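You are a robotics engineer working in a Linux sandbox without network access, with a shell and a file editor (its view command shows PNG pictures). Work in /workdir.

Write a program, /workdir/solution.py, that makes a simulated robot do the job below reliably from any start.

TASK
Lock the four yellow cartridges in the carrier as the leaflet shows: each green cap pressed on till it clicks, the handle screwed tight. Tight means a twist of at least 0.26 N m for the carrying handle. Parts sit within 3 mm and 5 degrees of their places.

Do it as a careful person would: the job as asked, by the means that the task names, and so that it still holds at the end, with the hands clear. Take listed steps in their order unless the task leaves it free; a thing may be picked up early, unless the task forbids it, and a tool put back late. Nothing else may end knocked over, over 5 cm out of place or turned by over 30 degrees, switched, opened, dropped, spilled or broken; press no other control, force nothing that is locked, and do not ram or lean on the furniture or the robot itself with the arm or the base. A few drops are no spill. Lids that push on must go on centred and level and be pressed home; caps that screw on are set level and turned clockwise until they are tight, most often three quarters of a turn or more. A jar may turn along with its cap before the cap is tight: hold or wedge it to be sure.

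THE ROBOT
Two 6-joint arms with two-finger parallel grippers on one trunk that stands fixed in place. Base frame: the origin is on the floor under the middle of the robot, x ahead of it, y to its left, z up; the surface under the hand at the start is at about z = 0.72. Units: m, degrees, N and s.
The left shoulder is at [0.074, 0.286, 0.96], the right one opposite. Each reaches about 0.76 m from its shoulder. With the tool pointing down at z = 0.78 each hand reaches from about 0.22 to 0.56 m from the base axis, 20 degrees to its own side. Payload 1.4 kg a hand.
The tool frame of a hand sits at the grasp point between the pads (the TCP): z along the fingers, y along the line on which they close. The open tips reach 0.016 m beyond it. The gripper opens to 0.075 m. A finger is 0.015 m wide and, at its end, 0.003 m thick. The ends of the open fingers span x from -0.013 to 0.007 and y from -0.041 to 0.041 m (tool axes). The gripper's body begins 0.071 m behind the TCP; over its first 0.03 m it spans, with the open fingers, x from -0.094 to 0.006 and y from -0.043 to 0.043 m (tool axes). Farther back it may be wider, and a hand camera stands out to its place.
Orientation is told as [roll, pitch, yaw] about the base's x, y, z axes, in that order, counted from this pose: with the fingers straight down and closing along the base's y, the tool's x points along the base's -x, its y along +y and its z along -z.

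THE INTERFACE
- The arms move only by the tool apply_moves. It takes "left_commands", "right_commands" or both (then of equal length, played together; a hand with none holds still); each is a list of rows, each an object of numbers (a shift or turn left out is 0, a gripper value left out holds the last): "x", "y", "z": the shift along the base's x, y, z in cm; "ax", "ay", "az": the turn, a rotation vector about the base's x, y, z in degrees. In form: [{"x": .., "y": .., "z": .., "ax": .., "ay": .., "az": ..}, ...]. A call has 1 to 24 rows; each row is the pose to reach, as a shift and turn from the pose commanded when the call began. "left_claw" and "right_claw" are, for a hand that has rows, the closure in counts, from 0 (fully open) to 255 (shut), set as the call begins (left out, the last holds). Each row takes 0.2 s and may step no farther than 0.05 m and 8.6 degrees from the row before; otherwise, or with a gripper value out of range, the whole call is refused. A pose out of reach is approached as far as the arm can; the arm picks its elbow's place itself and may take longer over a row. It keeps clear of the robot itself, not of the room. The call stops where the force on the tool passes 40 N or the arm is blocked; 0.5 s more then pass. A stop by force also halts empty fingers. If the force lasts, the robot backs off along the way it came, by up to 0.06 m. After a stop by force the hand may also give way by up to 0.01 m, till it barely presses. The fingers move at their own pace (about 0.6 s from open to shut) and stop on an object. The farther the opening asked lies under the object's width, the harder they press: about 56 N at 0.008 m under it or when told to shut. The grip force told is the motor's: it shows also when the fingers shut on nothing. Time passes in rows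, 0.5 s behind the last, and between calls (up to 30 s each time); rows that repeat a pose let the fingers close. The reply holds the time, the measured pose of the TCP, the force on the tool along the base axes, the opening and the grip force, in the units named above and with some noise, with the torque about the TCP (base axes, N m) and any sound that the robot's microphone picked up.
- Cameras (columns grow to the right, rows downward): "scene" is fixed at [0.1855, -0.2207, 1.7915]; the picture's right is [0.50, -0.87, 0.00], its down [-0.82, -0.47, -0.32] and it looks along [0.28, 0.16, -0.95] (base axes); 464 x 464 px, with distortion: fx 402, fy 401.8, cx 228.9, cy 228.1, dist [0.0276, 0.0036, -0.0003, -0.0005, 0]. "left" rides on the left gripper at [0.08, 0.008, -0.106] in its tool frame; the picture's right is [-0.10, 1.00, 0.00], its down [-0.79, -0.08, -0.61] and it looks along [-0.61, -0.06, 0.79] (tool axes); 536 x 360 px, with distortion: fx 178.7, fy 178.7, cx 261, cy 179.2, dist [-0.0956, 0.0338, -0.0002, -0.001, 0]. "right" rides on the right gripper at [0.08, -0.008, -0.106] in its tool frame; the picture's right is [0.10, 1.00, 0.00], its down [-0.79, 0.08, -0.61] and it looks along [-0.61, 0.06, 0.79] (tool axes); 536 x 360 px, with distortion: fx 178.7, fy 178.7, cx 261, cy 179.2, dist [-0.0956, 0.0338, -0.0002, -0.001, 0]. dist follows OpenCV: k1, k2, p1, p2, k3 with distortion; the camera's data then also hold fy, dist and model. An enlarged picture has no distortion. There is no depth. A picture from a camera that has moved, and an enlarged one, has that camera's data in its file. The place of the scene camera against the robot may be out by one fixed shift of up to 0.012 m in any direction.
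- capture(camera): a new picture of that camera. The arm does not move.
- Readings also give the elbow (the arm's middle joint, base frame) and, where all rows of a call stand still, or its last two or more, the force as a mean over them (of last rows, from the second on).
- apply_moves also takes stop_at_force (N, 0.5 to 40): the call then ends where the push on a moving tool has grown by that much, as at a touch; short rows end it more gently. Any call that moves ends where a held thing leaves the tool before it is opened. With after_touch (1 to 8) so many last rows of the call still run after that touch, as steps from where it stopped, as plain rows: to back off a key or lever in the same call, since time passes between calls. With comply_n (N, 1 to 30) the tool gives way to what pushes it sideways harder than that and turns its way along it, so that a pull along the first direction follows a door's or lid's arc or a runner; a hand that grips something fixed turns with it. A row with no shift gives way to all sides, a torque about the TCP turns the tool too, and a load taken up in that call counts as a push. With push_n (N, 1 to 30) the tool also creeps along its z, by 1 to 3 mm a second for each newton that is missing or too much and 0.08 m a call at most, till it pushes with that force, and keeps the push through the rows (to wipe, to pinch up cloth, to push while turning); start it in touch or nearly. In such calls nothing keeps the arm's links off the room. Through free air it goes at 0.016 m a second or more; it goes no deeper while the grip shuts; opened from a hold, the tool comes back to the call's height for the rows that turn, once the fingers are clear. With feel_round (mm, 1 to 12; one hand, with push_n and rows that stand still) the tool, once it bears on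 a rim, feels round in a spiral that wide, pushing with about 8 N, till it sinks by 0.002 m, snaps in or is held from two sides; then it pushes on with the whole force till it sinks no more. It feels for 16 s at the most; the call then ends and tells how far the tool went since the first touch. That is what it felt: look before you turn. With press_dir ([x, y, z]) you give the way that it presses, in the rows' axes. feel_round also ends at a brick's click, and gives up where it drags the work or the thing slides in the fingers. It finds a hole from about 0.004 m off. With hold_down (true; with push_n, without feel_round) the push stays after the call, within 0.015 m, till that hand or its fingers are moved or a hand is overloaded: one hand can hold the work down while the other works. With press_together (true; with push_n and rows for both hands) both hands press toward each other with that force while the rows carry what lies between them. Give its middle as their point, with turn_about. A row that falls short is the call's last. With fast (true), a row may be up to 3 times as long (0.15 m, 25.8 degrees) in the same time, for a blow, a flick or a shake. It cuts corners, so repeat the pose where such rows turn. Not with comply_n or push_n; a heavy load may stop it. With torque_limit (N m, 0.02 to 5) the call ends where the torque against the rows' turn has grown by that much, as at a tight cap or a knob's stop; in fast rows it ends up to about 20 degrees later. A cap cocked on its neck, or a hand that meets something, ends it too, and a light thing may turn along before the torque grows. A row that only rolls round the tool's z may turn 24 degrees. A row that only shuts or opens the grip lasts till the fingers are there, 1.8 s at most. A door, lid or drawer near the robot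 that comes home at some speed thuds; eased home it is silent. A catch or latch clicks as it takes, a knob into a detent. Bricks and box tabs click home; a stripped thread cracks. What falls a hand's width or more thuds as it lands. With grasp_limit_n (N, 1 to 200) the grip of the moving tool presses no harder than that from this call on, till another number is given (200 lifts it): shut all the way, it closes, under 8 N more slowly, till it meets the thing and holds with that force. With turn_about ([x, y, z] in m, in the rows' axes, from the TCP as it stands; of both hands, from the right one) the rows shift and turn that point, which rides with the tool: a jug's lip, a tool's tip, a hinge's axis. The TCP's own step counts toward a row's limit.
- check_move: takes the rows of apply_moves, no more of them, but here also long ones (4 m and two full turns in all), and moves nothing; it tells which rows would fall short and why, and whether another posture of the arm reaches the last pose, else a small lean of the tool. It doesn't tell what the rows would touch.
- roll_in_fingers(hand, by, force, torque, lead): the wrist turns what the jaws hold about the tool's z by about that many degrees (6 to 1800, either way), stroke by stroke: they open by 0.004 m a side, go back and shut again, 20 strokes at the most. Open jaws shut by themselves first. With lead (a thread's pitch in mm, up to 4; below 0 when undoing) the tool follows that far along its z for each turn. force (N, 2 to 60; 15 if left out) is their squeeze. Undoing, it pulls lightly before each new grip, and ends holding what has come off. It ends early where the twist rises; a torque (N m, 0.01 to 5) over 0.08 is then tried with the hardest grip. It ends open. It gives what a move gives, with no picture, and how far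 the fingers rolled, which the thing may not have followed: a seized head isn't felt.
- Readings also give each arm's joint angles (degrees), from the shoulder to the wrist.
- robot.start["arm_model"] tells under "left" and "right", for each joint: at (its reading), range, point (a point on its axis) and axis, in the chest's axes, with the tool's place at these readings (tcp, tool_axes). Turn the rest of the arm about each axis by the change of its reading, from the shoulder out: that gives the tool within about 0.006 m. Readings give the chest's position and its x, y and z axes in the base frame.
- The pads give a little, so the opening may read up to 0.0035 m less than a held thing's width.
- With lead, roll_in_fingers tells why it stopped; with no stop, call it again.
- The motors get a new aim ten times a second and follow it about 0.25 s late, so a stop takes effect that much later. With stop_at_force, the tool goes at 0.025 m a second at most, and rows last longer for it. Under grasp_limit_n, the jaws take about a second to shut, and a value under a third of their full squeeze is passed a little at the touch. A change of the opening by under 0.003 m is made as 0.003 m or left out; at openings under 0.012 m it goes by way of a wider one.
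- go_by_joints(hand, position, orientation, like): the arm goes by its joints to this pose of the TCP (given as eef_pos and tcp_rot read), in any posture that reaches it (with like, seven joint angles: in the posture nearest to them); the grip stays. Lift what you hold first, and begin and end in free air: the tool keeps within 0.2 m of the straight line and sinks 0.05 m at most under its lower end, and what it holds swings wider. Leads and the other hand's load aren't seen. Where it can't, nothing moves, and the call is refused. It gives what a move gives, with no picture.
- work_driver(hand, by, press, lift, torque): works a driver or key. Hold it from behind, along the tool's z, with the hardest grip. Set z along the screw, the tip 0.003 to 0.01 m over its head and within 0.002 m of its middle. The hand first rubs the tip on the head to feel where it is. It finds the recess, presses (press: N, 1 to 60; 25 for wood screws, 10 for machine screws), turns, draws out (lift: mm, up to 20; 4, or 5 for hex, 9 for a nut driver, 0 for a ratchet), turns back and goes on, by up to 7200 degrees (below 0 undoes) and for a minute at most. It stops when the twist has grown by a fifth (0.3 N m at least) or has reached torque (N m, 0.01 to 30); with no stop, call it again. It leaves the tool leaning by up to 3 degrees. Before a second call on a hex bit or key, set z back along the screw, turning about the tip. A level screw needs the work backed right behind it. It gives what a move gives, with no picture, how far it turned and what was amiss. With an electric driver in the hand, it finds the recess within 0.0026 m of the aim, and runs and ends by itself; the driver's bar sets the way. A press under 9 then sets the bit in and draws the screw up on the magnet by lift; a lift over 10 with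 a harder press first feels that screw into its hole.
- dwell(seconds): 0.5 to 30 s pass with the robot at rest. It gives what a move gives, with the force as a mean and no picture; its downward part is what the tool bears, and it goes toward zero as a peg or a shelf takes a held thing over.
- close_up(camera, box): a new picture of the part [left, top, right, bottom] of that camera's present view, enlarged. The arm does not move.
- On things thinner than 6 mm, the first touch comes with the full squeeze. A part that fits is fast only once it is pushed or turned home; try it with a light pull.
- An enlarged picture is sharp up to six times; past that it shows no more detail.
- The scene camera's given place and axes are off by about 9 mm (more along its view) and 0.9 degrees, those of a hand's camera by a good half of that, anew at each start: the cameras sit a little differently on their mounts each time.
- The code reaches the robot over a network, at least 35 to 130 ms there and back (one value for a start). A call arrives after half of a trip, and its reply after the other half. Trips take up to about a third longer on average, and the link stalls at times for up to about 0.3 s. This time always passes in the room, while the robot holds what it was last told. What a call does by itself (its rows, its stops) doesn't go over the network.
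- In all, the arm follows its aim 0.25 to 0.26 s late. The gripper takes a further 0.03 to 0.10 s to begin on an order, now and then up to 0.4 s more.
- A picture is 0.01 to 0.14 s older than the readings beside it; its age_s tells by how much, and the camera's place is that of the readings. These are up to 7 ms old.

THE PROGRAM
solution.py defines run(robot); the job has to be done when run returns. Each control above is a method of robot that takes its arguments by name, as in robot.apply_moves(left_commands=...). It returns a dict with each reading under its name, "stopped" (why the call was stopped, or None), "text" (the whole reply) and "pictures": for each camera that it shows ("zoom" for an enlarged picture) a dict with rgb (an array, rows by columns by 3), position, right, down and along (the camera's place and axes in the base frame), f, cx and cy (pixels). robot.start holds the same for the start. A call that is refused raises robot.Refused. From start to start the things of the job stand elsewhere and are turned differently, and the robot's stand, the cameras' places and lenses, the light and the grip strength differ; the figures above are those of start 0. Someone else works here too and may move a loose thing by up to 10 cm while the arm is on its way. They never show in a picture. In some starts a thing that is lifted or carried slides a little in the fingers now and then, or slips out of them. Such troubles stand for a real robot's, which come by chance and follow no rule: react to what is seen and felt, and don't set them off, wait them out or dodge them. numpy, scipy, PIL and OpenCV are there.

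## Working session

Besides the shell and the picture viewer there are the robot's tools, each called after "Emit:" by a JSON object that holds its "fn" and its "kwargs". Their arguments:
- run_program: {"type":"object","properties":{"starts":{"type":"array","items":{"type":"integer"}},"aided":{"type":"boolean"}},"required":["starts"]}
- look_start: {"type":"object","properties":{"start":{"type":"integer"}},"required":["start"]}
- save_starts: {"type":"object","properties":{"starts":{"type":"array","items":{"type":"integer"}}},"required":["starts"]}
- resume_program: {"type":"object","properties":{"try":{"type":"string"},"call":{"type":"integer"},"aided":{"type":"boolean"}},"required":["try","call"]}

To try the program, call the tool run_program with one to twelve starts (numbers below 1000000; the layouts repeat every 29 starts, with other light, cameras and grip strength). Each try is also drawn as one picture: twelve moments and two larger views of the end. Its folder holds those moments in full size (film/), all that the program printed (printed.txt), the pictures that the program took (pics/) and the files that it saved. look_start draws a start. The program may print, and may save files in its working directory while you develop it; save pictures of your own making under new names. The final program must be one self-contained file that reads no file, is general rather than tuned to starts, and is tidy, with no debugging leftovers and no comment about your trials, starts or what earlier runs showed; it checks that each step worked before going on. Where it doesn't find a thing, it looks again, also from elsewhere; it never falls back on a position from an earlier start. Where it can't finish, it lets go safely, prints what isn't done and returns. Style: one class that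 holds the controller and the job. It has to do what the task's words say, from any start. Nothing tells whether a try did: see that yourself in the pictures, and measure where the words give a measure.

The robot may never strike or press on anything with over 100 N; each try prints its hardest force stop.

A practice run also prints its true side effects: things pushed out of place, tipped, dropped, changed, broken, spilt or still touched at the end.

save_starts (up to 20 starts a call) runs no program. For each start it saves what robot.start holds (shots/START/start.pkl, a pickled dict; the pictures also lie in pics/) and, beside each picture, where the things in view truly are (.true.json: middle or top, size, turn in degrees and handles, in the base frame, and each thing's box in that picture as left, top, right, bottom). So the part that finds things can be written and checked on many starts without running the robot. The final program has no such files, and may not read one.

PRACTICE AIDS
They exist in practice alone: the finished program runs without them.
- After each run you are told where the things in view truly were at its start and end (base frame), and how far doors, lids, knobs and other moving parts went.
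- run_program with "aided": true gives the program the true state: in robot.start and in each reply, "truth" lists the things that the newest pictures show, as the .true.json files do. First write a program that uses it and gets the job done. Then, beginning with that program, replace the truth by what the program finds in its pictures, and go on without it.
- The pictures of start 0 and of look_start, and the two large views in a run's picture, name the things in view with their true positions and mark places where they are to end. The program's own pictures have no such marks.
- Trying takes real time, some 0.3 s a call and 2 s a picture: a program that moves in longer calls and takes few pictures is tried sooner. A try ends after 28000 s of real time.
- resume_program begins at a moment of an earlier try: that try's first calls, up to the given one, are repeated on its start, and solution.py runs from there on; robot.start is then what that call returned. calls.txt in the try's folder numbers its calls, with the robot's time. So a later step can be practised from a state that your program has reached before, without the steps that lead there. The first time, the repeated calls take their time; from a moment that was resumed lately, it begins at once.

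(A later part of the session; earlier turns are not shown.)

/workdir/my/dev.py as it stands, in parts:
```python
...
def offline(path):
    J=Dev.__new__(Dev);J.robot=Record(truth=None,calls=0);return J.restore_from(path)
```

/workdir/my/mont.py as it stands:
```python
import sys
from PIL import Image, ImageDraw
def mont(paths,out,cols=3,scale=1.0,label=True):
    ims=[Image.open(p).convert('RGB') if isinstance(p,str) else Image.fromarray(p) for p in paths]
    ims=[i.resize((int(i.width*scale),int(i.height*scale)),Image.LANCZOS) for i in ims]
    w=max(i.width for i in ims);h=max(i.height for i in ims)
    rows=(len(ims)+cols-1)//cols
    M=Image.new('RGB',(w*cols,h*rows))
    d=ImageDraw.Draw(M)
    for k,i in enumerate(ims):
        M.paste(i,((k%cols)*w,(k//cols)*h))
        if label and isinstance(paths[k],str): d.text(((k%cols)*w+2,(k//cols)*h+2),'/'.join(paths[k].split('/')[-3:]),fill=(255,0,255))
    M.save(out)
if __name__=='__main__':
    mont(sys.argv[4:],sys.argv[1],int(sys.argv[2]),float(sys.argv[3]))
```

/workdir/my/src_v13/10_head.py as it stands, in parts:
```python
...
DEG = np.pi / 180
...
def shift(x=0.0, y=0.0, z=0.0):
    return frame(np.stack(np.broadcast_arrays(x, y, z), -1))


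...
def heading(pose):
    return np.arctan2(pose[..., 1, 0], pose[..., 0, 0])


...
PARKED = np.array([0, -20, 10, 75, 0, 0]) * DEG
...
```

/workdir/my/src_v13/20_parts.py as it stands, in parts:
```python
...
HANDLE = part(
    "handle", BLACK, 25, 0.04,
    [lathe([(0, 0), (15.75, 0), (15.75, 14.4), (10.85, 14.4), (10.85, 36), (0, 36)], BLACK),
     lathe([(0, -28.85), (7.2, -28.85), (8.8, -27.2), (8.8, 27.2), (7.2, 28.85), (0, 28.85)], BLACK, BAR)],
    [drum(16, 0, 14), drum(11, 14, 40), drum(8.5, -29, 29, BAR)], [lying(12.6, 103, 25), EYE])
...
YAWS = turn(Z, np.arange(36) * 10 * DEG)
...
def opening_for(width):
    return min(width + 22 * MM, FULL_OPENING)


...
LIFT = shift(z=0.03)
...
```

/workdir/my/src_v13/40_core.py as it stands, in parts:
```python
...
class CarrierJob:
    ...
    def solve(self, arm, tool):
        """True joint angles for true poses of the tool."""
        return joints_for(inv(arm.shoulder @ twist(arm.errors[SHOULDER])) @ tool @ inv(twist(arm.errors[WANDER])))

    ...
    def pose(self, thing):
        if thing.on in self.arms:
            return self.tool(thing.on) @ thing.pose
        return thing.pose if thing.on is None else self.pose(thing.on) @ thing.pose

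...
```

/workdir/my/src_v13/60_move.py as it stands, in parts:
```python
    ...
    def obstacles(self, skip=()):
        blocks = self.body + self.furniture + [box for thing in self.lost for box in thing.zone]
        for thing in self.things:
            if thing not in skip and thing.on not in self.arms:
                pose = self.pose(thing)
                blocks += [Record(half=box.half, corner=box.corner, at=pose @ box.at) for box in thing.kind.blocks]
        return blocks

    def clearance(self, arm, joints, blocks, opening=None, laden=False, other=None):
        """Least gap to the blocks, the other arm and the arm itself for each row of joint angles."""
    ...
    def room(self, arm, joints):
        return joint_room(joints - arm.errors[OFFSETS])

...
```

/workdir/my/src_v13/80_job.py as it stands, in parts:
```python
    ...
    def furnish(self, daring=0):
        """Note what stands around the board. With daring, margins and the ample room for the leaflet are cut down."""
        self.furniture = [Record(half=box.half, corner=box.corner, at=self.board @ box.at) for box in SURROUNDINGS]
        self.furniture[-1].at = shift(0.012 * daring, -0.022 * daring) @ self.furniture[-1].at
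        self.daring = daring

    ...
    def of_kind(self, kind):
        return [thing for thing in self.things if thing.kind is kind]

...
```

```bash
cd /workdir/my; export OMP_NUM_THREADS=1; cat > t25b.py <<'E'
from dev import *
for f in ('at0026','at0366'):
    J=offline(f'../runs/049_start25/{f}.pkl')
    h=J.of_kind(HANDLE)[0];J.furnish(0)
    print(f,'board',J.board[:3,3]*1000,heading(J.board)/DEG)
    for y in np.flatnonzero(HANDLE.yaws):
      for g,w,c in zip(HANDLE.grasps,HANDLE.widths,HANDLE.costs):
        tool=J.pose(h)@YAWS[y]@g
        if tool[2,2]>0.2: continue
        out=[]
        for arm in J.arms:
            back=HANDLE.approach
            st=np.stack([tool,LIFT@tool,tool@shift(z=-.4*back),tool@shift(z=-back)])
            j=J.solve(arm,st);room=J.room(arm,j).min()/DEG
            obs=J.obstacles([h]);gs=[J.clearance(arm,j,[b],opening_for(w),other=PARKED).min() for b in obs]
            out.append(f"{arm.name[0]} room {room:5.1f} gap {min(gs)*1000:5.1f} #{np.argmin(gs)} table {gs[len(J.body)]*1000:5.1f} board {gs[len(J.body)+1]*1000:5.1f} leaf {gs[len(J.body)+5]*1000:5.1f}")
        print(y,f"w{w*1000:.0f} z{tool[:3,2].round(2).tolist()} p{(tool[:3,3]*1000).round().tolist()} xz{tool[2,0]:.2f}",*out)
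    break
E
python3 t25b.py | awk '{print}' | cut -c1-220; python3 -c "
import cv2,glob,numpy as np
R='../runs/049_start25/pics/'
fs=sorted(glob.glob(R+'4[12][0-9]_*.png'))[-12:];print(fs)
ims=[cv2.resize(cv2.imread(f),(402,270)) for f in fs]
cv2.imwrite('a.png',np.vstack([np.hstack(ims[i:i+3]) for i in range(0,12,3)]))"
```

```text
at0026 board [380.6  14.4 734.4] -0.3100860548835198
0 w58 z[0.56, 0.0, -0.83] p[568.0, 15.0, 732.0] xz0.56 l room -36.2 gap -33.3 #12 table  -4.5 board -16.8 leaf -15.7 r room -32.2 gap -33.3 #12 table  -4.5 board -16.8 leaf -15.7
0 w58 z[0.41, 0.0, -0.91] p[569.0, 15.0, 733.0] xz0.41 l room -35.3 gap -21.3 #11 table  -4.1 board  -4.2 leaf -15.9 r room -31.3 gap -21.3 #11 table  -4.1 board  -4.2 leaf -15.9
0 w58 z[0.25, 0.0, -0.97] p[570.0, 15.0, 733.0] xz0.25 l room -35.4 gap -32.4 #10 table  -3.4 board  -2.3 leaf -32.4 r room -31.4 gap -32.2 #10 table  -3.4 board  -2.3 leaf -32.2
0 w58 z[0.08, -0.0, -1.0] p[571.0, 15.0, 734.0] xz0.08 l room -36.5 gap -59.0 #10 table  -2.4 board   1.4 leaf -59.0 r room -32.5 gap -49.8 #10 table  -2.6 board  -4.6 leaf -49.8
0 w58 z[-0.1, -0.0, -1.0] p[572.0, 15.0, 734.0] xz-0.10 l room -38.6 gap -56.4 #10 table  -3.4 board  -7.6 leaf -56.4 r room -34.7 gap -47.5 #10 table  -3.7 board  -9.5 leaf -47.5
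0 w58 z[-0.27, -0.0, -0.96] p[574.0, 15.0, 733.0] xz-0.27 l room -41.4 gap -40.8 #10 table  -4.9 board  -8.1 leaf -40.8 r room -37.6 gap -41.3 #10 table  -5.1 board  -7.9 leaf -41.3
0 w58 z[-0.43, -0.01, -0.9] p[575.0, 15.0, 733.0] xz-0.43 l room -44.6 gap -24.7 #10 table  -4.7 board  -9.2 leaf -24.7 r room -41.0 gap -31.1 #10 table  -4.8 board  -9.1 leaf -31.1
0 w58 z[-0.58, -0.01, -0.81] p[576.0, 15.0, 732.0] xz-0.58 l room -48.1 gap -19.1 #11 table  -1.8 board  -9.3 leaf -10.4 r room -44.7 gap -18.9 #11 table  -1.8 board  -9.2 leaf -16.9
0 w58 z[-0.71, -0.01, -0.7] p[577.0, 15.0, 732.0] xz-0.71 l room -51.8 gap -17.2 #11 table   4.4 board  -7.7 leaf   8.4 r room -48.6 gap -16.7 #11 table   4.7 board  -8.0 leaf   1.0
0 w58 z[-0.83, -0.01, -0.56] p[578.0, 15.0, 731.0] xz-0.83 l room -55.6 gap -18.0 #24 table  -0.0 board -15.0 leaf  31.2 r room -52.7 gap -17.4 #28 table   0.5 board -14.5 leaf  22.0
0 w58 z[-0.91, -0.01, -0.41] p[578.0, 15.0, 730.0] xz-0.91 l room -59.5 gap -28.1 #6 table -13.9 board -28.1 leaf  28.5 r room -57.0 gap -28.1 #6 table -13.1 board -28.1 leaf  40.1
0 w58 z[-0.97, -0.01, -0.25] p[579.0, 15.0, 728.0] xz-0.97 l room -63.5 gap -31.4 #24 table -24.0 board -24.7 leaf   8.5 r room -61.3 gap -24.9 #6 table -23.0 board -24.9 leaf  30.9
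0 w58 z[-1.0, -0.01, -0.08] p[579.0, 15.0, 727.0] xz-1.00 l room -68.4 gap -32.5 #23 table -30.3 board -26.9 leaf  -4.0 r room -67.2 gap -29.0 #5 table -29.0 board -25.8 leaf  23.7
0 w58 z[-1.0, -0.01, 0.1] p[579.0, 15.0, 726.0] xz-1.00 l room -117.7 gap -42.0 #23 table -33.0 board -26.6 leaf  -8.0 r room -118.7 gap -31.3 #5 table -31.3 board -28.1 leaf   9.8
0 w58 z[1.0, 0.01, 0.08] p[565.0, 15.0, 726.0] xz1.00 l room -62.6 gap -75.4 #5 table -75.4 board -44.7 leaf -15.5 r room -63.7 gap -75.2 #5 table -75.2 board -44.7 leaf -15.5
0 w58 z[1.0, 0.01, -0.1] p[565.0, 15.0, 727.0] xz1.00 l room -62.8 gap -57.1 #5 table -57.1 board -37.9 leaf -16.7 r room -60.9 gap -57.1 #5 table -57.1 board -37.9 leaf -16.7
0 w58 z[0.96, 0.01, -0.27] p[565.0, 15.0, 729.0] xz0.96 l room -54.6 gap -52.9 #5 table -52.9 board -37.8 leaf -17.7 r room -51.9 gap -52.9 #5 table -52.9 board -37.8 leaf -17.7
0 w58 z[0.9, 0.01, -0.43] p[565.0, 15.0, 730.0] xz0.90 l room -47.5 gap -52.8 #5 table -52.8 board -32.2 leaf -18.4 r room -44.3 gap -52.8 #5 table -52.8 board -32.2 leaf -18.4
0 w58 z[0.81, 0.01, -0.58] p[566.0, 15.0, 731.0] xz0.81 l room -42.1 gap -43.0 #12 table -36.9 board -16.9 leaf -18.7 r room -38.5 gap -42.4 #12 table -36.9 board -16.9 leaf -18.7
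0 w58 z[0.56, 0.0, -0.83] p[565.0, 15.0, 737.0] xz0.56 l room -36.0 gap -36.1 #12 table  -0.4 board -12.6 leaf -15.2 r room -32.1 gap -36.1 #12 table  -0.4 board -12.6 leaf -15.2
0 w58 z[0.41, 0.0, -0.91] p[567.0, 15.0, 738.0] xz0.41 l room -35.1 gap -23.4 #11 table   0.5 board  -3.4 leaf -15.5 r room -31.2 gap -23.4 #11 table   0.5 board  -3.4 leaf -15.5
0 w58 z[0.25, 0.0, -0.97] p[569.0, 15.0, 738.0] xz0.25 l room -35.3 gap -29.6 #10 table   1.4 board   1.4 leaf -29.6 r room -31.4 gap -29.4 #10 table   1.4 board   1.4 leaf -29.4
0 w58 z[0.08, -0.0, -1.0] p[571.0, 15.0, 739.0] xz0.08 l room -36.4 gap -57.0 #10 table   2.6 board   4.9 leaf -57.0 r room -32.5 gap -47.9 #10 table   2.2 board  -0.6 leaf -47.9
0 w58 z[-0.1, -0.0, -1.0] p[573.0, 15.0, 739.0] xz-0.10 l room -38.6 gap -54.8 #10 table   1.3 board  -8.0 leaf -54.8 r room -34.7 gap -45.9 #10 table   0.8 board  -8.8 leaf -45.9
0 w58 z[-0.27, -0.0, -0.96] p[575.0, 15.0, 738.0] xz-0.27 l room -41.5 gap -40.2 #10 table  -0.7 board  -7.6 leaf -40.2 r room -37.7 gap -40.1 #10 table  -1.1 board  -8.0 leaf -40.1
0 w58 z[-0.43, -0.01, -0.9] p[577.0, 15.0, 738.0] xz-0.43 l room -44.7 gap -24.0 #10 table  -1.1 board  -7.8 leaf -24.0 r room -41.1 gap -30.2 #10 table  -1.2 board  -7.9 leaf -30.2
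0 w58 z[-0.58, -0.01, -0.81] p[579.0, 15.0, 736.0] xz-0.58 l room -48.2 gap -17.2 #11 table   1.3 board  -8.6 leaf  -9.5 r room -44.8 gap -17.1 #11 table   1.3 board  -8.6 leaf -16.3
0 w58 z[-0.71, -0.01, -0.7] p[580.0, 15.0, 735.0] xz-0.71 l room -51.9 gap -16.8 #11 table   7.1 board  -7.9 leaf   9.4 r room -48.7 gap -17.1 #11 table   7.3 board  -7.7 leaf   1.4
0 w58 z[-0.83, -0.01, -0.56] p[582.0, 15.0, 733.0] xz-0.83 l room -55.7 gap -17.1 #11 table   2.2 board -12.8 leaf  32.0 r room -52.8 gap -18.0 #28 table   2.7 board -12.3 leaf  22.1
0 w58 z[-0.91, -0.01, -0.41] p[583.0, 15.0, 732.0] xz-0.91 l room -59.6 gap -27.2 #6 table -12.2 board -27.2 leaf  28.0 r room -57.0 gap -26.4 #6 table -11.4 board -26.4 leaf  40.0
0 w58 z[-0.97, -0.01, -0.25] p[583.0, 15.0, 730.0] xz-0.97 l room -63.5 gap -30.6 #24 table -22.8 board -25.1 leaf   8.1 r room -61.3 gap -26.0 #6 table -21.7 board -26.0 leaf  30.7
0 w58 z[-1.0, -0.01, -0.08] p[584.0, 15.0, 728.0] xz-1.00 l room -68.5 gap -32.1 #23 table -29.5 board -26.2 leaf  -4.1 r room -67.3 gap -28.2 #5 table -28.2 board -25.0 leaf  23.3
0 w58 z[-1.0, -0.01, 0.1] p[584.0, 15.0, 726.0] xz-1.00 l room -117.7 gap -41.4 #23 table -32.6 board -27.0 leaf  -8.1 r room -118.7 gap -30.9 #5 table -30.9 board -28.5 leaf   9.4
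0 w58 z[1.0, 0.01, 0.08] p[560.0, 15.0, 726.0] xz1.00 l room -62.6 gap -75.7 #5 table -75.7 board -44.3 leaf -11.3 r room -63.7 gap -75.5 #5 table -75.5 board -44.3 leaf -11.3
0 w58 z[1.0, 0.01, -0.1] p[560.0, 15.0, 728.0] xz1.00 l room -62.7 gap -56.6 #5 table -56.6 board -38.4 leaf -11.9 r room -60.8 gap -56.6 #5 table -56.6 board -38.4 leaf -11.9
0 w58 z[0.96, 0.01, -0.27] p[560.0, 15.0, 730.0] xz0.96 l room -54.4 gap -54.3 #5 table -54.3 board -36.4 leaf -12.7 r room -51.7 gap -54.3 #5 table -54.3 board -36.4 leaf -12.7
0 w58 z[0.9, 0.01, -0.43] p[561.0, 15.0, 732.0] xz0.90 l room -47.3 gap -51.0 #5 table -51.0 board -30.0 leaf -13.5 r room -44.0 gap -51.0 #5 table -51.0 board -30.0 leaf -13.5
0 w58 z[0.81, 0.01, -0.58] p[562.0, 15.0, 734.0] xz0.81 l room -41.8 gap -40.2 #12 table -33.9 board -18.9 leaf -14.1 r room -38.2 gap -40.5 #12 table -33.9 board -18.9 leaf -14.1
0 w58 z[0.56, 0.0, -0.83] p[564.0, 15.0, 738.0] xz0.56 l room -35.9 gap -37.2 #12 table   1.3 board -11.0 leaf -13.5 r room -32.0 gap -37.2 #12 table   1.3 board -11.0 leaf -13.5
0 w58 z[0.41, 0.0, -0.91] p[566.0, 15.0, 739.0] xz0.41 l room -35.1 gap -22.7 #11 table   2.3 board  -1.6 leaf -14.1 r room -31.1 gap -22.7 #11 table   2.3 board  -1.6 leaf -14.1
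0 w58 z[0.25, 0.0, -0.97] p[568.0, 15.0, 740.0] xz0.25 l room -35.3 gap -28.5 #10 table   3.4 board   2.5 leaf -28.5 r room -31.3 gap -28.3 #10 table   3.4 board   2.5 leaf -28.3
0 w58 z[0.08, -0.0, -1.0] p[571.0, 15.0, 741.0] xz0.08 l room -36.4 gap -56.1 #10 table   4.5 board   5.8 leaf -56.1 r room -32.5 gap -47.2 #10 table   4.2 board  -0.7 leaf -47.2
0 w58 z[-0.1, -0.0, -1.0] p[573.0, 15.0, 741.0] xz-0.10 l room -38.6 gap -54.2 #10 table   3.1 board  -7.5 leaf -54.2 r room -34.7 gap -45.3 #10 table   2.6 board  -8.1 leaf -45.3
0 w58 z[-0.27, -0.0, -0.96] p[576.0, 15.0, 740.0] xz-0.27 l room -41.5 gap -40.0 #10 table   0.9 board  -8.8 leaf -40.0 r room -37.7 gap -39.6 #10 table   0.6 board  -8.5 leaf -39.6
0 w58 z[-0.43, -0.01, -0.9] p[578.0, 15.0, 739.0] xz-0.43 l room -44.7 gap -23.6 #10 table   0.4 board  -8.6 leaf -23.6 r room -41.1 gap -29.8 #10 table   0.2 board  -8.4 leaf -29.8
0 w58 z[-0.58, -0.01, -0.81] p[580.0, 15.0, 738.0] xz-0.58 l room -48.2 gap -16.6 #11 table   2.6 board  -8.9 leaf  -9.2 r room -44.8 gap -16.7 #11 table   2.6 board  -8.9 leaf -16.0
0 w58 z[-0.71, -0.01, -0.7] p[582.0, 15.0, 737.0] xz-0.71 l room -51.9 gap -17.8 #11 table   8.2 board  -6.8 leaf   9.8 r room -48.7 gap -17.6 #11 table   8.4 board  -6.6 leaf   1.5
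0 w58 z[-0.83, -0.01, -0.56] p[583.0, 15.0, 735.0] xz-0.83 l room -55.7 gap -16.5 #24 table   3.0 board -12.0 leaf  32.4 r room -52.9 gap -17.8 #28 table   3.5 board -11.5 leaf  22.2
0 w58 z[-0.91, -0.01, -0.41] p[584.0, 15.0, 732.0] xz-0.91 l room -59.6 gap -26.5 #6 table -11.5 board -26.5 leaf  27.8 r room -57.1 gap -25.8 #6 table -10.8 board -25.8 leaf  40.0
0 w58 z[-0.97, -0.01, -0.25] p[585.0, 15.0, 730.0] xz-0.97 l room -63.5 gap -30.3 #24 table -22.3 board -25.6 leaf   8.0 r room -61.3 gap -26.5 #6 table -21.2 board -26.5 leaf  30.6
0 w58 z[-1.0, -0.01, -0.08] p[586.0, 15.0, 728.0] xz-1.00 l room -68.6 gap -31.9 #23 table -29.2 board -25.9 leaf  -4.1 r room -67.4 gap -27.8 #5 table -27.8 board -24.7 leaf  23.2
0 w58 z[-1.0, -0.01, 0.1] p[586.0, 15.0, 725.0] xz-1.00 l room -117.7 gap -41.2 #23 table -32.4 board -27.1 leaf  -8.1 r room -118.7 gap -30.7 #5 table -30.7 board -28.4 leaf   9.3
0 w58 z[1.0, 0.01, 0.08] p[558.0, 15.0, 726.0] xz1.00 l room -62.6 gap -75.9 #5 table -75.9 board -44.2 leaf -10.4 r room -63.6 gap -75.7 #5 table -75.7 board -44.1 leaf -10.4
0 w58 z[1.0, 0.01, -0.1] p[558.0, 15.0, 728.0] xz1.00 l room -62.7 gap -56.4 #5 table -56.4 board -38.5 leaf -10.0 r room -60.8 gap -56.4 #5 table -56.4 board -38.5 leaf -10.0
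0 w58 z[0.96, 0.01, -0.27] p[558.0, 15.0, 730.0] xz0.96 l room -54.3 gap -54.8 #5 table -54.8 board -35.9 leaf -10.7 r room -51.6 gap -54.8 #5 table -54.8 board -35.9 leaf -10.7
0 w58 z[0.9, 0.01, -0.43] p[559.0, 15.0, 733.0] xz0.90 l room -47.2 gap -50.1 #5 table -50.1 board -29.2 leaf -11.5 r room -43.9 gap -50.1 #5 table -50.1 board -29.2 leaf -11.5
0 w58 z[0.81, 0.01, -0.58] p[560.0, 15.0, 735.0] xz0.81 l room -41.7 gap -38.9 #12 table -32.8 board -20.1 leaf -12.2 r room -38.1 gap -39.3 #12 table -32.8 board -20.1 leaf -12.2
0 w32 z[0.56, 0.0, -0.83] p[543.0, 15.0, 759.0] xz0.56 l room -34.4 gap -38.3 #12 table  22.0 board   7.0 leaf  13.6 r room -30.4 gap -38.3 #12 table  22.0 board   7.0 leaf  13.6
0 w32 z[0.41, 0.0, -0.91] p[544.0, 15.0, 760.0] xz0.41 l room -33.6 gap -22.7 #13 table  22.6 board   7.6 leaf  13.5 r room -29.6 gap -22.7 #13 table  22.6 board   7.6 leaf  13.5
0 w32 z[0.25, 0.0, -0.97] p[546.0, 15.0, 760.0] xz0.25 l room -33.9 gap  -0.5 #10 table  23.5 board   8.5 leaf  -0.5 r room -29.9 gap  -0.3 #10 table  23.5 board   8.5 leaf  -0.3
0 w32 z[0.08, -0.0, -1.0] p[548.0, 15.0, 761.0] xz0.08 l room -35.1 gap -27.6 #10 table  24.5 board   9.5 leaf -27.6 r room -31.1 gap -27.4 #10 table  24.5 board   9.5 leaf -27.4
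0 w32 z[-0.1, -0.0, -1.0] p[549.0, 15.0, 761.0] xz-0.10 l room -37.4 gap -40.8 #10 table  23.3 board   8.3 leaf -40.8 r room -33.4 gap -31.3 #10 table  22.3 board   7.3 leaf -31.3
0 w32 z[-0.27, -0.0, -0.96] p[551.0, 15.0, 760.0] xz-0.27 l room -40.4 gap -34.7 #10 table  19.8 board   4.8 leaf -34.7 r room -36.6 gap -27.0 #10 table  19.0 board   4.0 leaf -27.0
0 w32 z[-0.43, -0.01, -0.9] p[553.0, 15.0, 760.0] xz-0.43 l room -43.8 gap -24.9 #10 table  18.1 board   3.1 leaf -24.9 r room -40.1 gap -18.6 #10 table  17.5 board   2.5 leaf -18.6
0 w32 z[-0.58, -0.01, -0.81] p[554.0, 15.0, 759.0] xz-0.58 l room -47.4 gap -15.7 #11 table  19.1 board   4.1 leaf -10.5 r room -43.9 gap -15.5 #11 table  18.8 board   3.8 leaf  -6.1
0 w32 z[-0.71, -0.01, -0.7] p[555.0, 15.0, 758.0] xz-0.71 l room -51.3 gap -15.2 #11 table  23.5 board   8.5 leaf  10.7 r room -48.0 gap -15.3 #11 table  23.5 board   8.5 leaf  10.2
0 w32 z[-0.83, -0.01, -0.56] p[557.0, 15.0, 756.0] xz-0.83 l room -55.2 gap -13.3 #11 table  17.3 board   2.3 leaf  33.7 r room -52.3 gap -12.9 #11 table  17.6 board   2.6 leaf  29.8
0 w32 z[-0.91, -0.01, -0.41] p[557.0, 15.0, 755.0] xz-0.91 l room -59.3 gap -20.3 #24 table   1.8 board -13.2 leaf  27.1 r room -56.7 gap -12.6 #6 table   2.4 board -12.6 leaf  46.9
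0 w32 z[-0.97, -0.01, -0.25] p[558.0, 15.0, 753.0] xz-0.97 l room -63.3 gap -29.2 #24 table  -9.9 board -24.9 leaf   9.8 r room -61.1 gap -24.0 #6 table  -9.0 board -24.0 leaf  36.3
0 w32 z[-1.0, -0.01, -0.08] p[558.0, 15.0, 751.0] xz-1.00 l room -69.9 gap -34.2 #24 table -17.8 board -28.0 leaf  -0.1 r room -68.7 gap -27.9 #6 table -16.5 board -27.9 leaf  27.9
0 w32 z[-1.0, -0.01, 0.1] p[558.0, 15.0, 750.0] xz-1.00 l room -116.4 gap -38.7 #23 table -21.9 board -24.4 leaf  -3.1 r room -117.4 gap -25.9 #6 table -20.2 board -25.9 leaf  13.3
0 w32 z[1.0, 0.01, 0.08] p[538.0, 15.0, 750.0] xz1.00 l room -62.4 gap -75.8 #5 table -75.8 board -38.4 leaf  12.9 r room -63.4 gap -76.3 #5 table -76.3 board -38.3 leaf  12.9
0 w32 z[1.0, 0.01, -0.1] p[538.0, 15.0, 752.0] xz1.00 l room -62.4 gap -54.8 #5 table -54.8 board -38.0 leaf  13.8 r room -60.4 gap -54.8 #5 table -54.8 board -38.0 leaf  13.8
0 w32 z[0.96, 0.01, -0.27] p[539.0, 15.0, 753.0] xz0.96 l room -53.5 gap -43.1 #5 table -43.1 board -27.6 leaf  14.8 r room -50.7 gap -43.1 #5 table -43.1 board -27.6 leaf  14.8
0 w32 z[0.9, 0.01, -0.43] p[539.0, 15.0, 755.0] xz0.90 l room -46.0 gap -37.5 #12 table -27.9 board -17.8 leaf  14.9 r room -42.6 gap -37.5 #12 table -27.9 board -17.8 leaf  14.9
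0 w32 z[0.81, 0.01, -0.58] p[540.0, 15.0, 756.0] xz0.81 l room -40.3 gap -31.7 #12 table -11.1 board -15.7 leaf  14.3 r room -36.6 gap -31.7 #12 table -11.1 board -15.7 leaf  14.3
18 w58 z[0.81, 0.01, -0.58] p[566.0, 15.0, 731.0] xz-0.81 l room  49.6 gap -38.4 #13 table -13.3 board -28.3 leaf -19.6 r room  42.1 gap -36.9 #13 table -13.3 board -28.3 leaf -19.6
18 w58 z[0.9, 0.01, -0.43] p[565.0, 15.0, 730.0] xz-0.90 l room  45.1 gap -39.9 #5 table -39.9 board -28.0 leaf -18.7 r room  43.8 gap -40.0 #5 table -40.0 board -28.0 leaf -18.7
18 w58 z[0.96, 0.01, -0.27] p[565.0, 15.0, 729.0] xz-0.96 l room  25.2 gap -61.2 #5 table -61.2 board -14.6 leaf -17.5 r room  28.6 gap -61.2 #5 table -61.2 board -14.6 leaf -17.5
18 w58 z[1.0, 0.01, -0.1] p[565.0, 15.0, 727.0] xz-1.00 l room   3.7 gap -60.1 #5 table -60.1 board -14.7 leaf -16.1 r room   7.0 gap -60.1 #5 table -60.1 board -14.6 leaf -16.1
18 w58 z[1.0, 0.01, 0.08] p[565.0, 15.0, 726.0] xz-1.00 l room -15.0 gap -52.0 #11 table -51.3 board -27.1 leaf -15.5 r room -12.2 gap -52.8 #11 table -51.4 board -27.9 leaf -15.5
18 w58 z[-1.0, -0.01, 0.1] p[579.0, 15.0, 726.0] xz1.00 l room -123.7 gap -42.3 #23 table -30.3 board -42.2 leaf -21.7 r room -124.5 gap -43.1 #6 table -28.1 board -43.1 leaf -19.2
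18 w58 z[-1.0, -0.01, -0.08] p[579.0, 15.0, 727.0] xz1.00 l room -62.5 gap -42.3 #23 table -19.0 board -34.0 leaf   1.8 r room -61.4 gap -32.1 #6 table -17.1 board -32.1 leaf   1.3
18 w58 z[-0.97, -0.01, -0.25] p[579.0, 15.0, 728.0] xz0.97 l room -54.7 gap -41.5 #23 table  -5.3 board -20.3 leaf  28.8 r room -53.4 gap -18.7 #6 table  -3.7 board -18.7 leaf  20.1
18 w58 z[-0.91, -0.01, -0.41] p[578.0, 15.0, 730.0] xz0.91 l room -47.4 gap -32.1 #23 table   6.8 board  -8.2 leaf  26.2 r room -46.0 gap -17.1 #11 table   7.8 board  -7.2 leaf  25.7
18 w58 z[-0.83, -0.01, -0.56] p[578.0, 15.0, 731.0] xz0.83 l room -40.2 gap -30.1 #24 table   5.5 board  -9.5 leaf  22.3 r room -38.7 gap -19.5 #11 table   6.3 board  -8.7 leaf  22.9
18 w58 z[-0.71, -0.01, -0.7] p[577.0, 15.0, 732.0] xz0.71 l room -33.0 gap -25.3 #11 table   7.5 board  -7.5 leaf  20.7 r room -31.5 gap -24.6 #11 table   8.1 board  -6.9 leaf  14.4
18 w58 z[-0.58, -0.01, -0.81] p[576.0, 15.0, 732.0] xz0.58 l room -25.9 gap -20.7 #11 table  12.3 board  -2.7 leaf   8.7 r room -24.3 gap -21.1 #11 table  12.8 board  -2.2 leaf   8.4
18 w58 z[-0.43, -0.01, -0.9] p[575.0, 15.0, 733.0] xz0.43 l room -22.6 gap -20.6 #11 table   3.5 board  -9.2 leaf   0.4 r room -24.0 gap -20.1 #11 table   3.8 board  -8.9 leaf   4.9
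18 w58 z[-0.27, -0.0, -0.96] p[574.0, 15.0, 733.0] xz0.27 l room -22.6 gap -17.8 #11 table  -1.9 board  -9.0 leaf  -2.2 r room -24.0 gap -17.6 #11 table  -1.8 board  -9.2 leaf   3.9
18 w58 z[-0.1, -0.0, -1.0] p[572.0, 15.0, 734.0] xz0.10 l room -22.6 gap -14.7 #11 table  -4.0 board  -8.9 leaf  -2.4 r room -24.0 gap -15.3 #11 table  -4.0 board  -9.0 leaf   5.2
18 w58 z[0.08, -0.0, -1.0] p[571.0, 15.0, 734.0] xz-0.08 l room -22.6 gap -10.7 #10 table  -4.2 board  -9.0 leaf -10.7 r room -24.0 gap  -9.0 #6 table  -4.4 board  -9.0 leaf  -3.7
18 w58 z[0.25, 0.0, -0.97] p[570.0, 15.0, 733.0] xz-0.25 l room -22.6 gap -26.8 #10 table  -3.9 board  -9.2 leaf -26.8 r room -24.0 gap -18.3 #10 table  -4.2 board  -8.9 leaf -18.3
18 w58 z[0.41, 0.0, -0.91] p[569.0, 15.0, 733.0] xz-0.41 l room -14.0 gap -38.0 #10 table  -3.1 board  14.1 leaf -38.0 r room -24.0 gap -30.0 #10 table  -3.3 board   6.3 leaf -30.0
18 w58 z[0.56, 0.0, -0.83] p[568.0, 15.0, 732.0] xz-0.56 l room  21.7 gap -20.2 #10 table  -3.1 board  10.7 leaf -20.2 r room  11.1 gap -20.2 #10 table  -3.1 board  10.7 leaf -20.2
18 w58 z[0.81, 0.01, -0.58] p[562.0, 15.0, 734.0] xz-0.81 l room  50.8 gap -37.0 #13 table -10.4 board -25.4 leaf -14.8 r room  43.5 gap -36.3 #13 table -10.4 board -25.4 leaf -14.8
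18 w58 z[0.9, 0.01, -0.43] p[561.0, 15.0, 732.0] xz-0.90 l room  44.8 gap -37.8 #5 table -37.8 board -26.8 leaf -13.7 r room  43.5 gap -37.8 #5 table -37.8 board -26.9 leaf -13.7
18 w58 z[0.96, 0.01, -0.27] p[560.0, 15.0, 730.0] xz-0.96 l room  24.9 gap -62.5 #5 table -62.5 board -13.3 leaf -12.5 r room  28.4 gap -62.5 #5 table -62.5 board -13.3 leaf -12.5
18 w58 z[1.0, 0.01, -0.1] p[560.0, 15.0, 728.0] xz-1.00 l room   3.1 gap -59.6 #5 table -59.6 board -15.2 leaf -12.8 r room   6.4 gap -59.6 #5 table -59.6 board -15.1 leaf -12.8
18 w58 z[1.0, 0.01, 0.08] p[560.0, 15.0, 726.0] xz-1.00 l room -15.8 gap -52.4 #11 table -51.3 board -27.5 leaf -13.5 r room -13.0 gap -52.8 #11 table -51.3 board -28.4 leaf -13.5
18 w58 z[-1.0, -0.01, 0.1] p[584.0, 15.0, 726.0] xz1.00 l room -123.6 gap -42.3 #6 table -29.7 board -42.3 leaf -22.2 r room -124.5 gap -42.5 #6 table -27.5 board -42.5 leaf -19.6
18 w58 z[-1.0, -0.01, -0.08] p[584.0, 15.0, 728.0] xz1.00 l room -62.6 gap -41.7 #23 table -18.0 board -33.0 leaf   1.3 r room -61.5 gap -31.1 #6 table -16.1 board -31.1 leaf   0.7
18 w58 z[-0.97, -0.01, -0.25] p[583.0, 15.0, 730.0] xz0.97 l room -54.8 gap -40.7 #23 table  -3.9 board -18.9 leaf  28.1 r room -53.6 gap -17.3 #6 table  -2.3 board -17.3 leaf  19.8
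18 w58 z[-0.91, -0.01, -0.41] p[583.0, 15.0, 732.0] xz0.91 l room -47.6 gap -31.2 #23 table   8.6 board  -6.4 leaf  26.4 r room -46.2 gap -16.2 #11 table   9.6 board  -5.4 leaf  25.5
18 w58 z[-0.83, -0.01, -0.56] p[582.0, 15.0, 733.0] xz0.83 l room -40.4 gap -29.2 #24 table   7.7 board  -7.3 leaf  22.3 r room -39.0 gap -17.9 #11 table   8.4 board  -6.6 leaf  22.9
18 w58 z[-0.71, -0.01, -0.7] p[580.0, 15.0, 735.0] xz0.71 l room -33.3 gap -23.4 #24 table  10.1 board  -4.9 leaf  21.5 r room -31.8 gap -22.9 #11 table  10.6 board  -4.4 leaf  14.6
18 w58 z[-0.58, -0.01, -0.81] p[579.0, 15.0, 736.0] xz0.58 l room -26.2 gap -22.6 #11 table  15.3 board   0.3 leaf   9.5 r room -24.6 gap -22.0 #11 table  15.7 board   0.7 leaf   8.8
18 w58 z[-0.43, -0.01, -0.9] p[577.0, 15.0, 738.0] xz0.43 l room -22.6 gap -17.8 #11 table   6.8 board  -8.2 leaf   1.3 r room -24.0 gap -18.2 #11 table   7.1 board  -7.9 leaf   5.6
18 w58 z[-0.27, -0.0, -0.96] p[575.0, 15.0, 738.0] xz0.27 l room -22.6 gap -16.7 #11 table   1.9 board  -8.8 leaf  -1.2 r room -24.0 gap -16.7 #11 table   1.9 board  -8.8 leaf   4.9
18 w58 z[-0.1, -0.0, -1.0] p[573.0, 15.0, 739.0] xz0.10 l room -22.6 gap -15.3 #11 table   0.1 board  -9.2 leaf  -1.0 r room -24.0 gap -17.8 #11 table   0.0 board  -9.1 leaf   6.5
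18 w58 z[0.08, -0.0, -1.0] p[571.0, 15.0, 739.0] xz-0.08 l room -22.6 gap  -9.3 #6 table   0.2 board  -9.3 leaf  -9.0 r room -24.0 gap  -9.0 #6 table  -0.2 board  -9.0 leaf  -2.1
18 w58 z[0.25, 0.0, -0.97] p[569.0, 15.0, 738.0] xz-0.25 l room -22.6 gap -24.9 #10 table   0.7 board  -8.6 leaf -24.9 r room -24.0 gap -16.3 #10 table   0.3 board  -8.2 leaf -16.3
18 w58 z[0.41, 0.0, -0.91] p[567.0, 15.0, 738.0] xz-0.41 l room -10.7 gap -34.5 #10 table   1.5 board  14.1 leaf -34.5 r room -24.0 gap -27.8 #10 table   1.2 board   7.8 leaf -27.8
18 w58 z[0.56, 0.0, -0.83] p[565.0, 15.0, 737.0] xz-0.56 l room  22.9 gap -17.9 #12 table   1.0 board  10.8 leaf -16.6 r room  12.6 gap -17.1 #12 table   1.0 board  10.8 leaf -16.6
18 w58 z[0.81, 0.01, -0.58] p[560.0, 15.0, 735.0] xz-0.81 l room  50.7 gap -35.7 #13 table  -9.2 board -24.2 leaf -12.9 r room  44.0 gap -35.4 #13 table  -9.2 board -24.2 leaf -12.9
18 w58 z[0.9, 0.01, -0.43] p[559.0, 15.0, 733.0] xz-0.90 l room  44.6 gap -36.9 #5 table -36.9 board -26.0 leaf -11.7 r room  43.3 gap -36.9 #5 table -36.9 board -26.0 leaf -11.7
18 w58 z[0.96, 0.01, -0.27] p[558.0, 15.0, 730.0] xz-0.96 l room  24.7 gap -63.1 #5 table -63.1 board -13.8 leaf -11.4 r room  28.2 gap -63.1 #5 table -63.1 board -13.8 leaf -11.4
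18 w58 z[1.0, 0.01, -0.1] p[558.0, 15.0, 728.0] xz-1.00 l room   2.9 gap -59.4 #5 table -59.4 board -15.3 leaf -12.1 r room   6.2 gap -59.4 #5 table -59.4 board -15.3 leaf -12.1
18 w58 z[1.0, 0.01, 0.08] p[558.0, 15.0, 726.0] xz-1.00 l room -16.2 gap -51.1 #5 table -51.1 board -27.7 leaf -12.6 r room -13.3 gap -52.7 #11 table -51.1 board -28.6 leaf -12.6
18 w58 z[-1.0, -0.01, 0.1] p[586.0, 15.0, 725.0] xz1.00 l room -123.6 gap -42.6 #6 table -29.4 board -42.6 leaf -22.3 r room -124.5 gap -42.2 #6 table -27.2 board -42.2 leaf -19.8
18 w58 z[-1.0, -0.01, -0.08] p[586.0, 15.0, 728.0] xz1.00 l room -62.6 gap -41.5 #23 table -17.6 board -32.6 leaf   1.0 r room -61.5 gap -30.7 #6 table -15.7 board -30.7 leaf   0.5
18 w58 z[-0.97, -0.01, -0.25] p[585.0, 15.0, 730.0] xz0.97 l room -54.9 gap -40.4 #23 table  -3.3 board -18.3 leaf  27.8 r room -53.6 gap -16.7 #6 table  -1.7 board -16.7 leaf  19.7
18 w58 z[-0.91, -0.01, -0.41] p[584.0, 15.0, 732.0] xz0.91 l room -47.7 gap -30.9 #23 table   9.3 board  -5.7 leaf  26.5 r room -46.3 gap -15.8 #11 table  10.3 board  -4.7 leaf  25.5
18 w58 z[-0.83, -0.01, -0.56] p[583.0, 15.0, 735.0] xz0.83 l room -40.5 gap -28.8 #24 table   8.5 board  -6.5 leaf  22.3 r room -39.1 gap -17.6 #11 table   9.3 board  -5.7 leaf  22.9
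18 w58 z[-0.71, -0.01, -0.7] p[582.0, 15.0, 737.0] xz0.71 l room -33.4 gap -23.0 #24 table  11.1 board  -3.9 leaf  21.7 r room -31.9 gap -22.0 #11 table  11.6 board  -3.4 leaf  14.7
18 w58 z[-0.58, -0.01, -0.81] p[580.0, 15.0, 738.0] xz0.58 l room -26.3 gap -21.4 #11 table  16.5 board   1.5 leaf   9.8 r room -24.7 gap -20.8 #11 table  16.9 board   1.9 leaf   9.0
18 w58 z[-0.43, -0.01, -0.9] p[578.0, 15.0, 739.0] xz0.43 l room -22.6 gap -19.1 #11 table   8.2 board  -6.8 leaf   1.6 r room -24.0 gap -18.9 #11 table   8.4 board  -6.6 leaf   5.9
18 w58 z[-0.27, -0.0, -0.96] p[576.0, 15.0, 740.0] xz0.27 l room -22.6 gap -17.8 #11 table   3.4 board  -8.6 leaf  -0.7 r room -24.0 gap -17.8 #11 table   3.4 board  -8.6 leaf   5.4
18 w58 z[-0.1, -0.0, -1.0] p[573.0, 15.0, 741.0] xz0.10 l room -22.6 gap -15.6 #11 table   1.8 board  -9.3 leaf  -0.4 r room -24.0 gap -16.2 #11 table   1.6 board  -9.2 leaf   7.0
18 w58 z[0.08, -0.0, -1.0] p[571.0, 15.0, 741.0] xz-0.08 l room -22.6 gap  -8.8 #6 table   1.9 board  -8.8 leaf  -8.3 r room -24.0 gap  -9.2 #6 table   1.6 board  -9.2 leaf  -1.4
18 w58 z[0.25, 0.0, -0.97] p[568.0, 15.0, 740.0] xz-0.25 l room -22.6 gap -24.1 #10 table   2.5 board  -8.3 leaf -24.1 r room -24.0 gap -15.5 #10 table   2.1 board  -8.7 leaf -15.5
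18 w58 z[0.41, 0.0, -0.91] p[566.0, 15.0, 739.0] xz-0.41 l room  -9.6 gap -33.1 #10 table   3.3 board  14.3 leaf -33.1 r room -24.0 gap -26.9 #10 table   3.0 board   7.9 leaf -26.9
18 w58 z[0.56, 0.0, -0.83] p[564.0, 15.0, 738.0] xz-0.56 l room  23.4 gap -17.9 #12 table   2.7 board  10.8 leaf -14.9 r room  13.1 gap -17.1 #12 table   2.7 board  10.8 leaf -14.9
18 w32 z[0.81, 0.01, -0.58] p[540.0, 15.0, 756.0] xz-0.81 l room  49.5 gap -36.5 #13 table  12.4 board  -2.6 leaf  13.6 r room  48.5 gap -35.2 #13 table  12.4 board  -2.6 leaf  13.6
18 w32 z[0.9, 0.01, -0.43] p[539.0, 15.0, 755.0] xz-0.90 l room  43.1 gap -35.3 #12 table -14.7 board -27.3 leaf  14.7 r room  41.8 gap -35.3 #12 table -14.7 board -27.3 leaf  14.7
18 w32 z[0.96, 0.01, -0.27] p[539.0, 15.0, 753.0] xz-0.96 l room  25.9 gap -41.1 #5 table -41.1 board -26.1 leaf  15.0 r room  29.5 gap -41.1 #5 table -41.1 board -26.1 leaf  15.0
18 w32 z[1.0, 0.01, -0.1] p[538.0, 15.0, 752.0] xz-1.00 l room   2.6 gap -63.5 #5 table -63.5 board -15.5 leaf  14.4 r room   6.0 gap -63.5 #5 table -63.5 board -15.5 leaf  14.4
18 w32 z[1.0, 0.01, 0.08] p[538.0, 15.0, 750.0] xz-1.00 l room -18.3 gap -58.3 #5 table -58.3 board -12.6 leaf  13.9 r room -15.5 gap -58.4 #5 table -58.4 board -12.6 leaf  13.9
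18 w32 z[-0.83, -0.01, -0.56] p[557.0, 15.0, 756.0] xz0.83 l room -41.7 gap -28.0 #24 table  20.2 board   5.2 leaf  24.5 r room -40.2 gap -18.3 #11 table  20.9 board   5.9 leaf  27.7
18 w32 z[-0.71, -0.01, -0.7] p[555.0, 15.0, 758.0] xz0.71 l room -34.7 gap -21.2 #11 table  23.8 board   8.8 leaf  23.0 r room -33.2 gap -20.7 #11 table  24.2 board   9.2 leaf  21.1
18 w32 z[-0.58, -0.01, -0.81] p[554.0, 15.0, 759.0] xz0.58 l room -27.8 gap -14.7 #11 table  30.3 board  15.3 leaf  13.6 r room -26.2 gap -14.4 #11 table  30.5 board  15.5 leaf  16.5
18 w32 z[-0.43, -0.01, -0.9] p[553.0, 15.0, 760.0] xz0.43 l room -22.6 gap -17.0 #11 table  23.1 board   8.1 leaf   9.1 r room -24.0 gap -16.9 #11 table  23.1 board   8.1 leaf  14.6
18 w32 z[-0.27, -0.0, -0.96] p[551.0, 15.0, 760.0] xz0.27 l room -22.6 gap -15.3 #11 table  19.5 board   4.5 leaf   8.6 r room -24.0 gap -15.4 #11 table  19.2 board   4.2 leaf  15.3
18 w32 z[-0.1, -0.0, -1.0] p[549.0, 15.0, 761.0] xz0.10 l room -22.6 gap -15.8 #11 table  19.1 board   4.1 leaf  10.2 r room -24.0 gap -16.2 #11 table  18.7 board   3.7 leaf  18.3
18 w32 z[0.08, -0.0, -1.0] p[548.0, 15.0, 761.0] xz-0.08 l room -22.6 gap   3.3 #12 table  20.7 board   5.7 leaf   3.4 r room -24.0 gap   2.9 #11 table  19.9 board   4.9 leaf  10.9
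18 w32 z[0.25, 0.0, -0.97] p[546.0, 15.0, 760.0] xz-0.25 l room -22.6 gap -16.0 #12 table  22.8 board   7.8 leaf -10.9 r room -24.0 gap  -7.8 #12 table  21.8 board   6.8 leaf  -1.8
18 w32 z[0.41, 0.0, -0.91] p[544.0, 15.0, 760.0] xz-0.41 l room   8.7 gap -21.7 #12 table  23.6 board   8.6 leaf  -5.5 r room  -7.1 gap -20.5 #12 table  23.6 board   8.6 leaf  -5.5
18 w32 z[0.56, 0.0, -0.83] p[543.0, 15.0, 759.0] xz-0.56 l room  31.4 gap -22.4 #12 table  23.3 board   8.5 leaf  12.2 r room  22.3 gap -21.2 #12 table  23.3 board   8.5 leaf  12.2
['../runs/049_start25/pics/411_left.png', '../runs/049_start25/pics/412_zoom.png', '../runs/049_start25/pics/413_left.png', '../runs/049_start25/pics/414_right.png', '../runs/049_start25/pics/416_left.png', '../runs/049_start25/pics/417_zoom.png', '../runs/049_start25/pics/420_right.png', '../runs/049_start25/pics/421_zoom.png', '../runs/049_start25/pics/425_left.png', '../runs/049_start25/pics/426_zoom.png', '../runs/049_start25/pics/428_left.png', '../runs/049_start25/pics/429_zoom.png']
```

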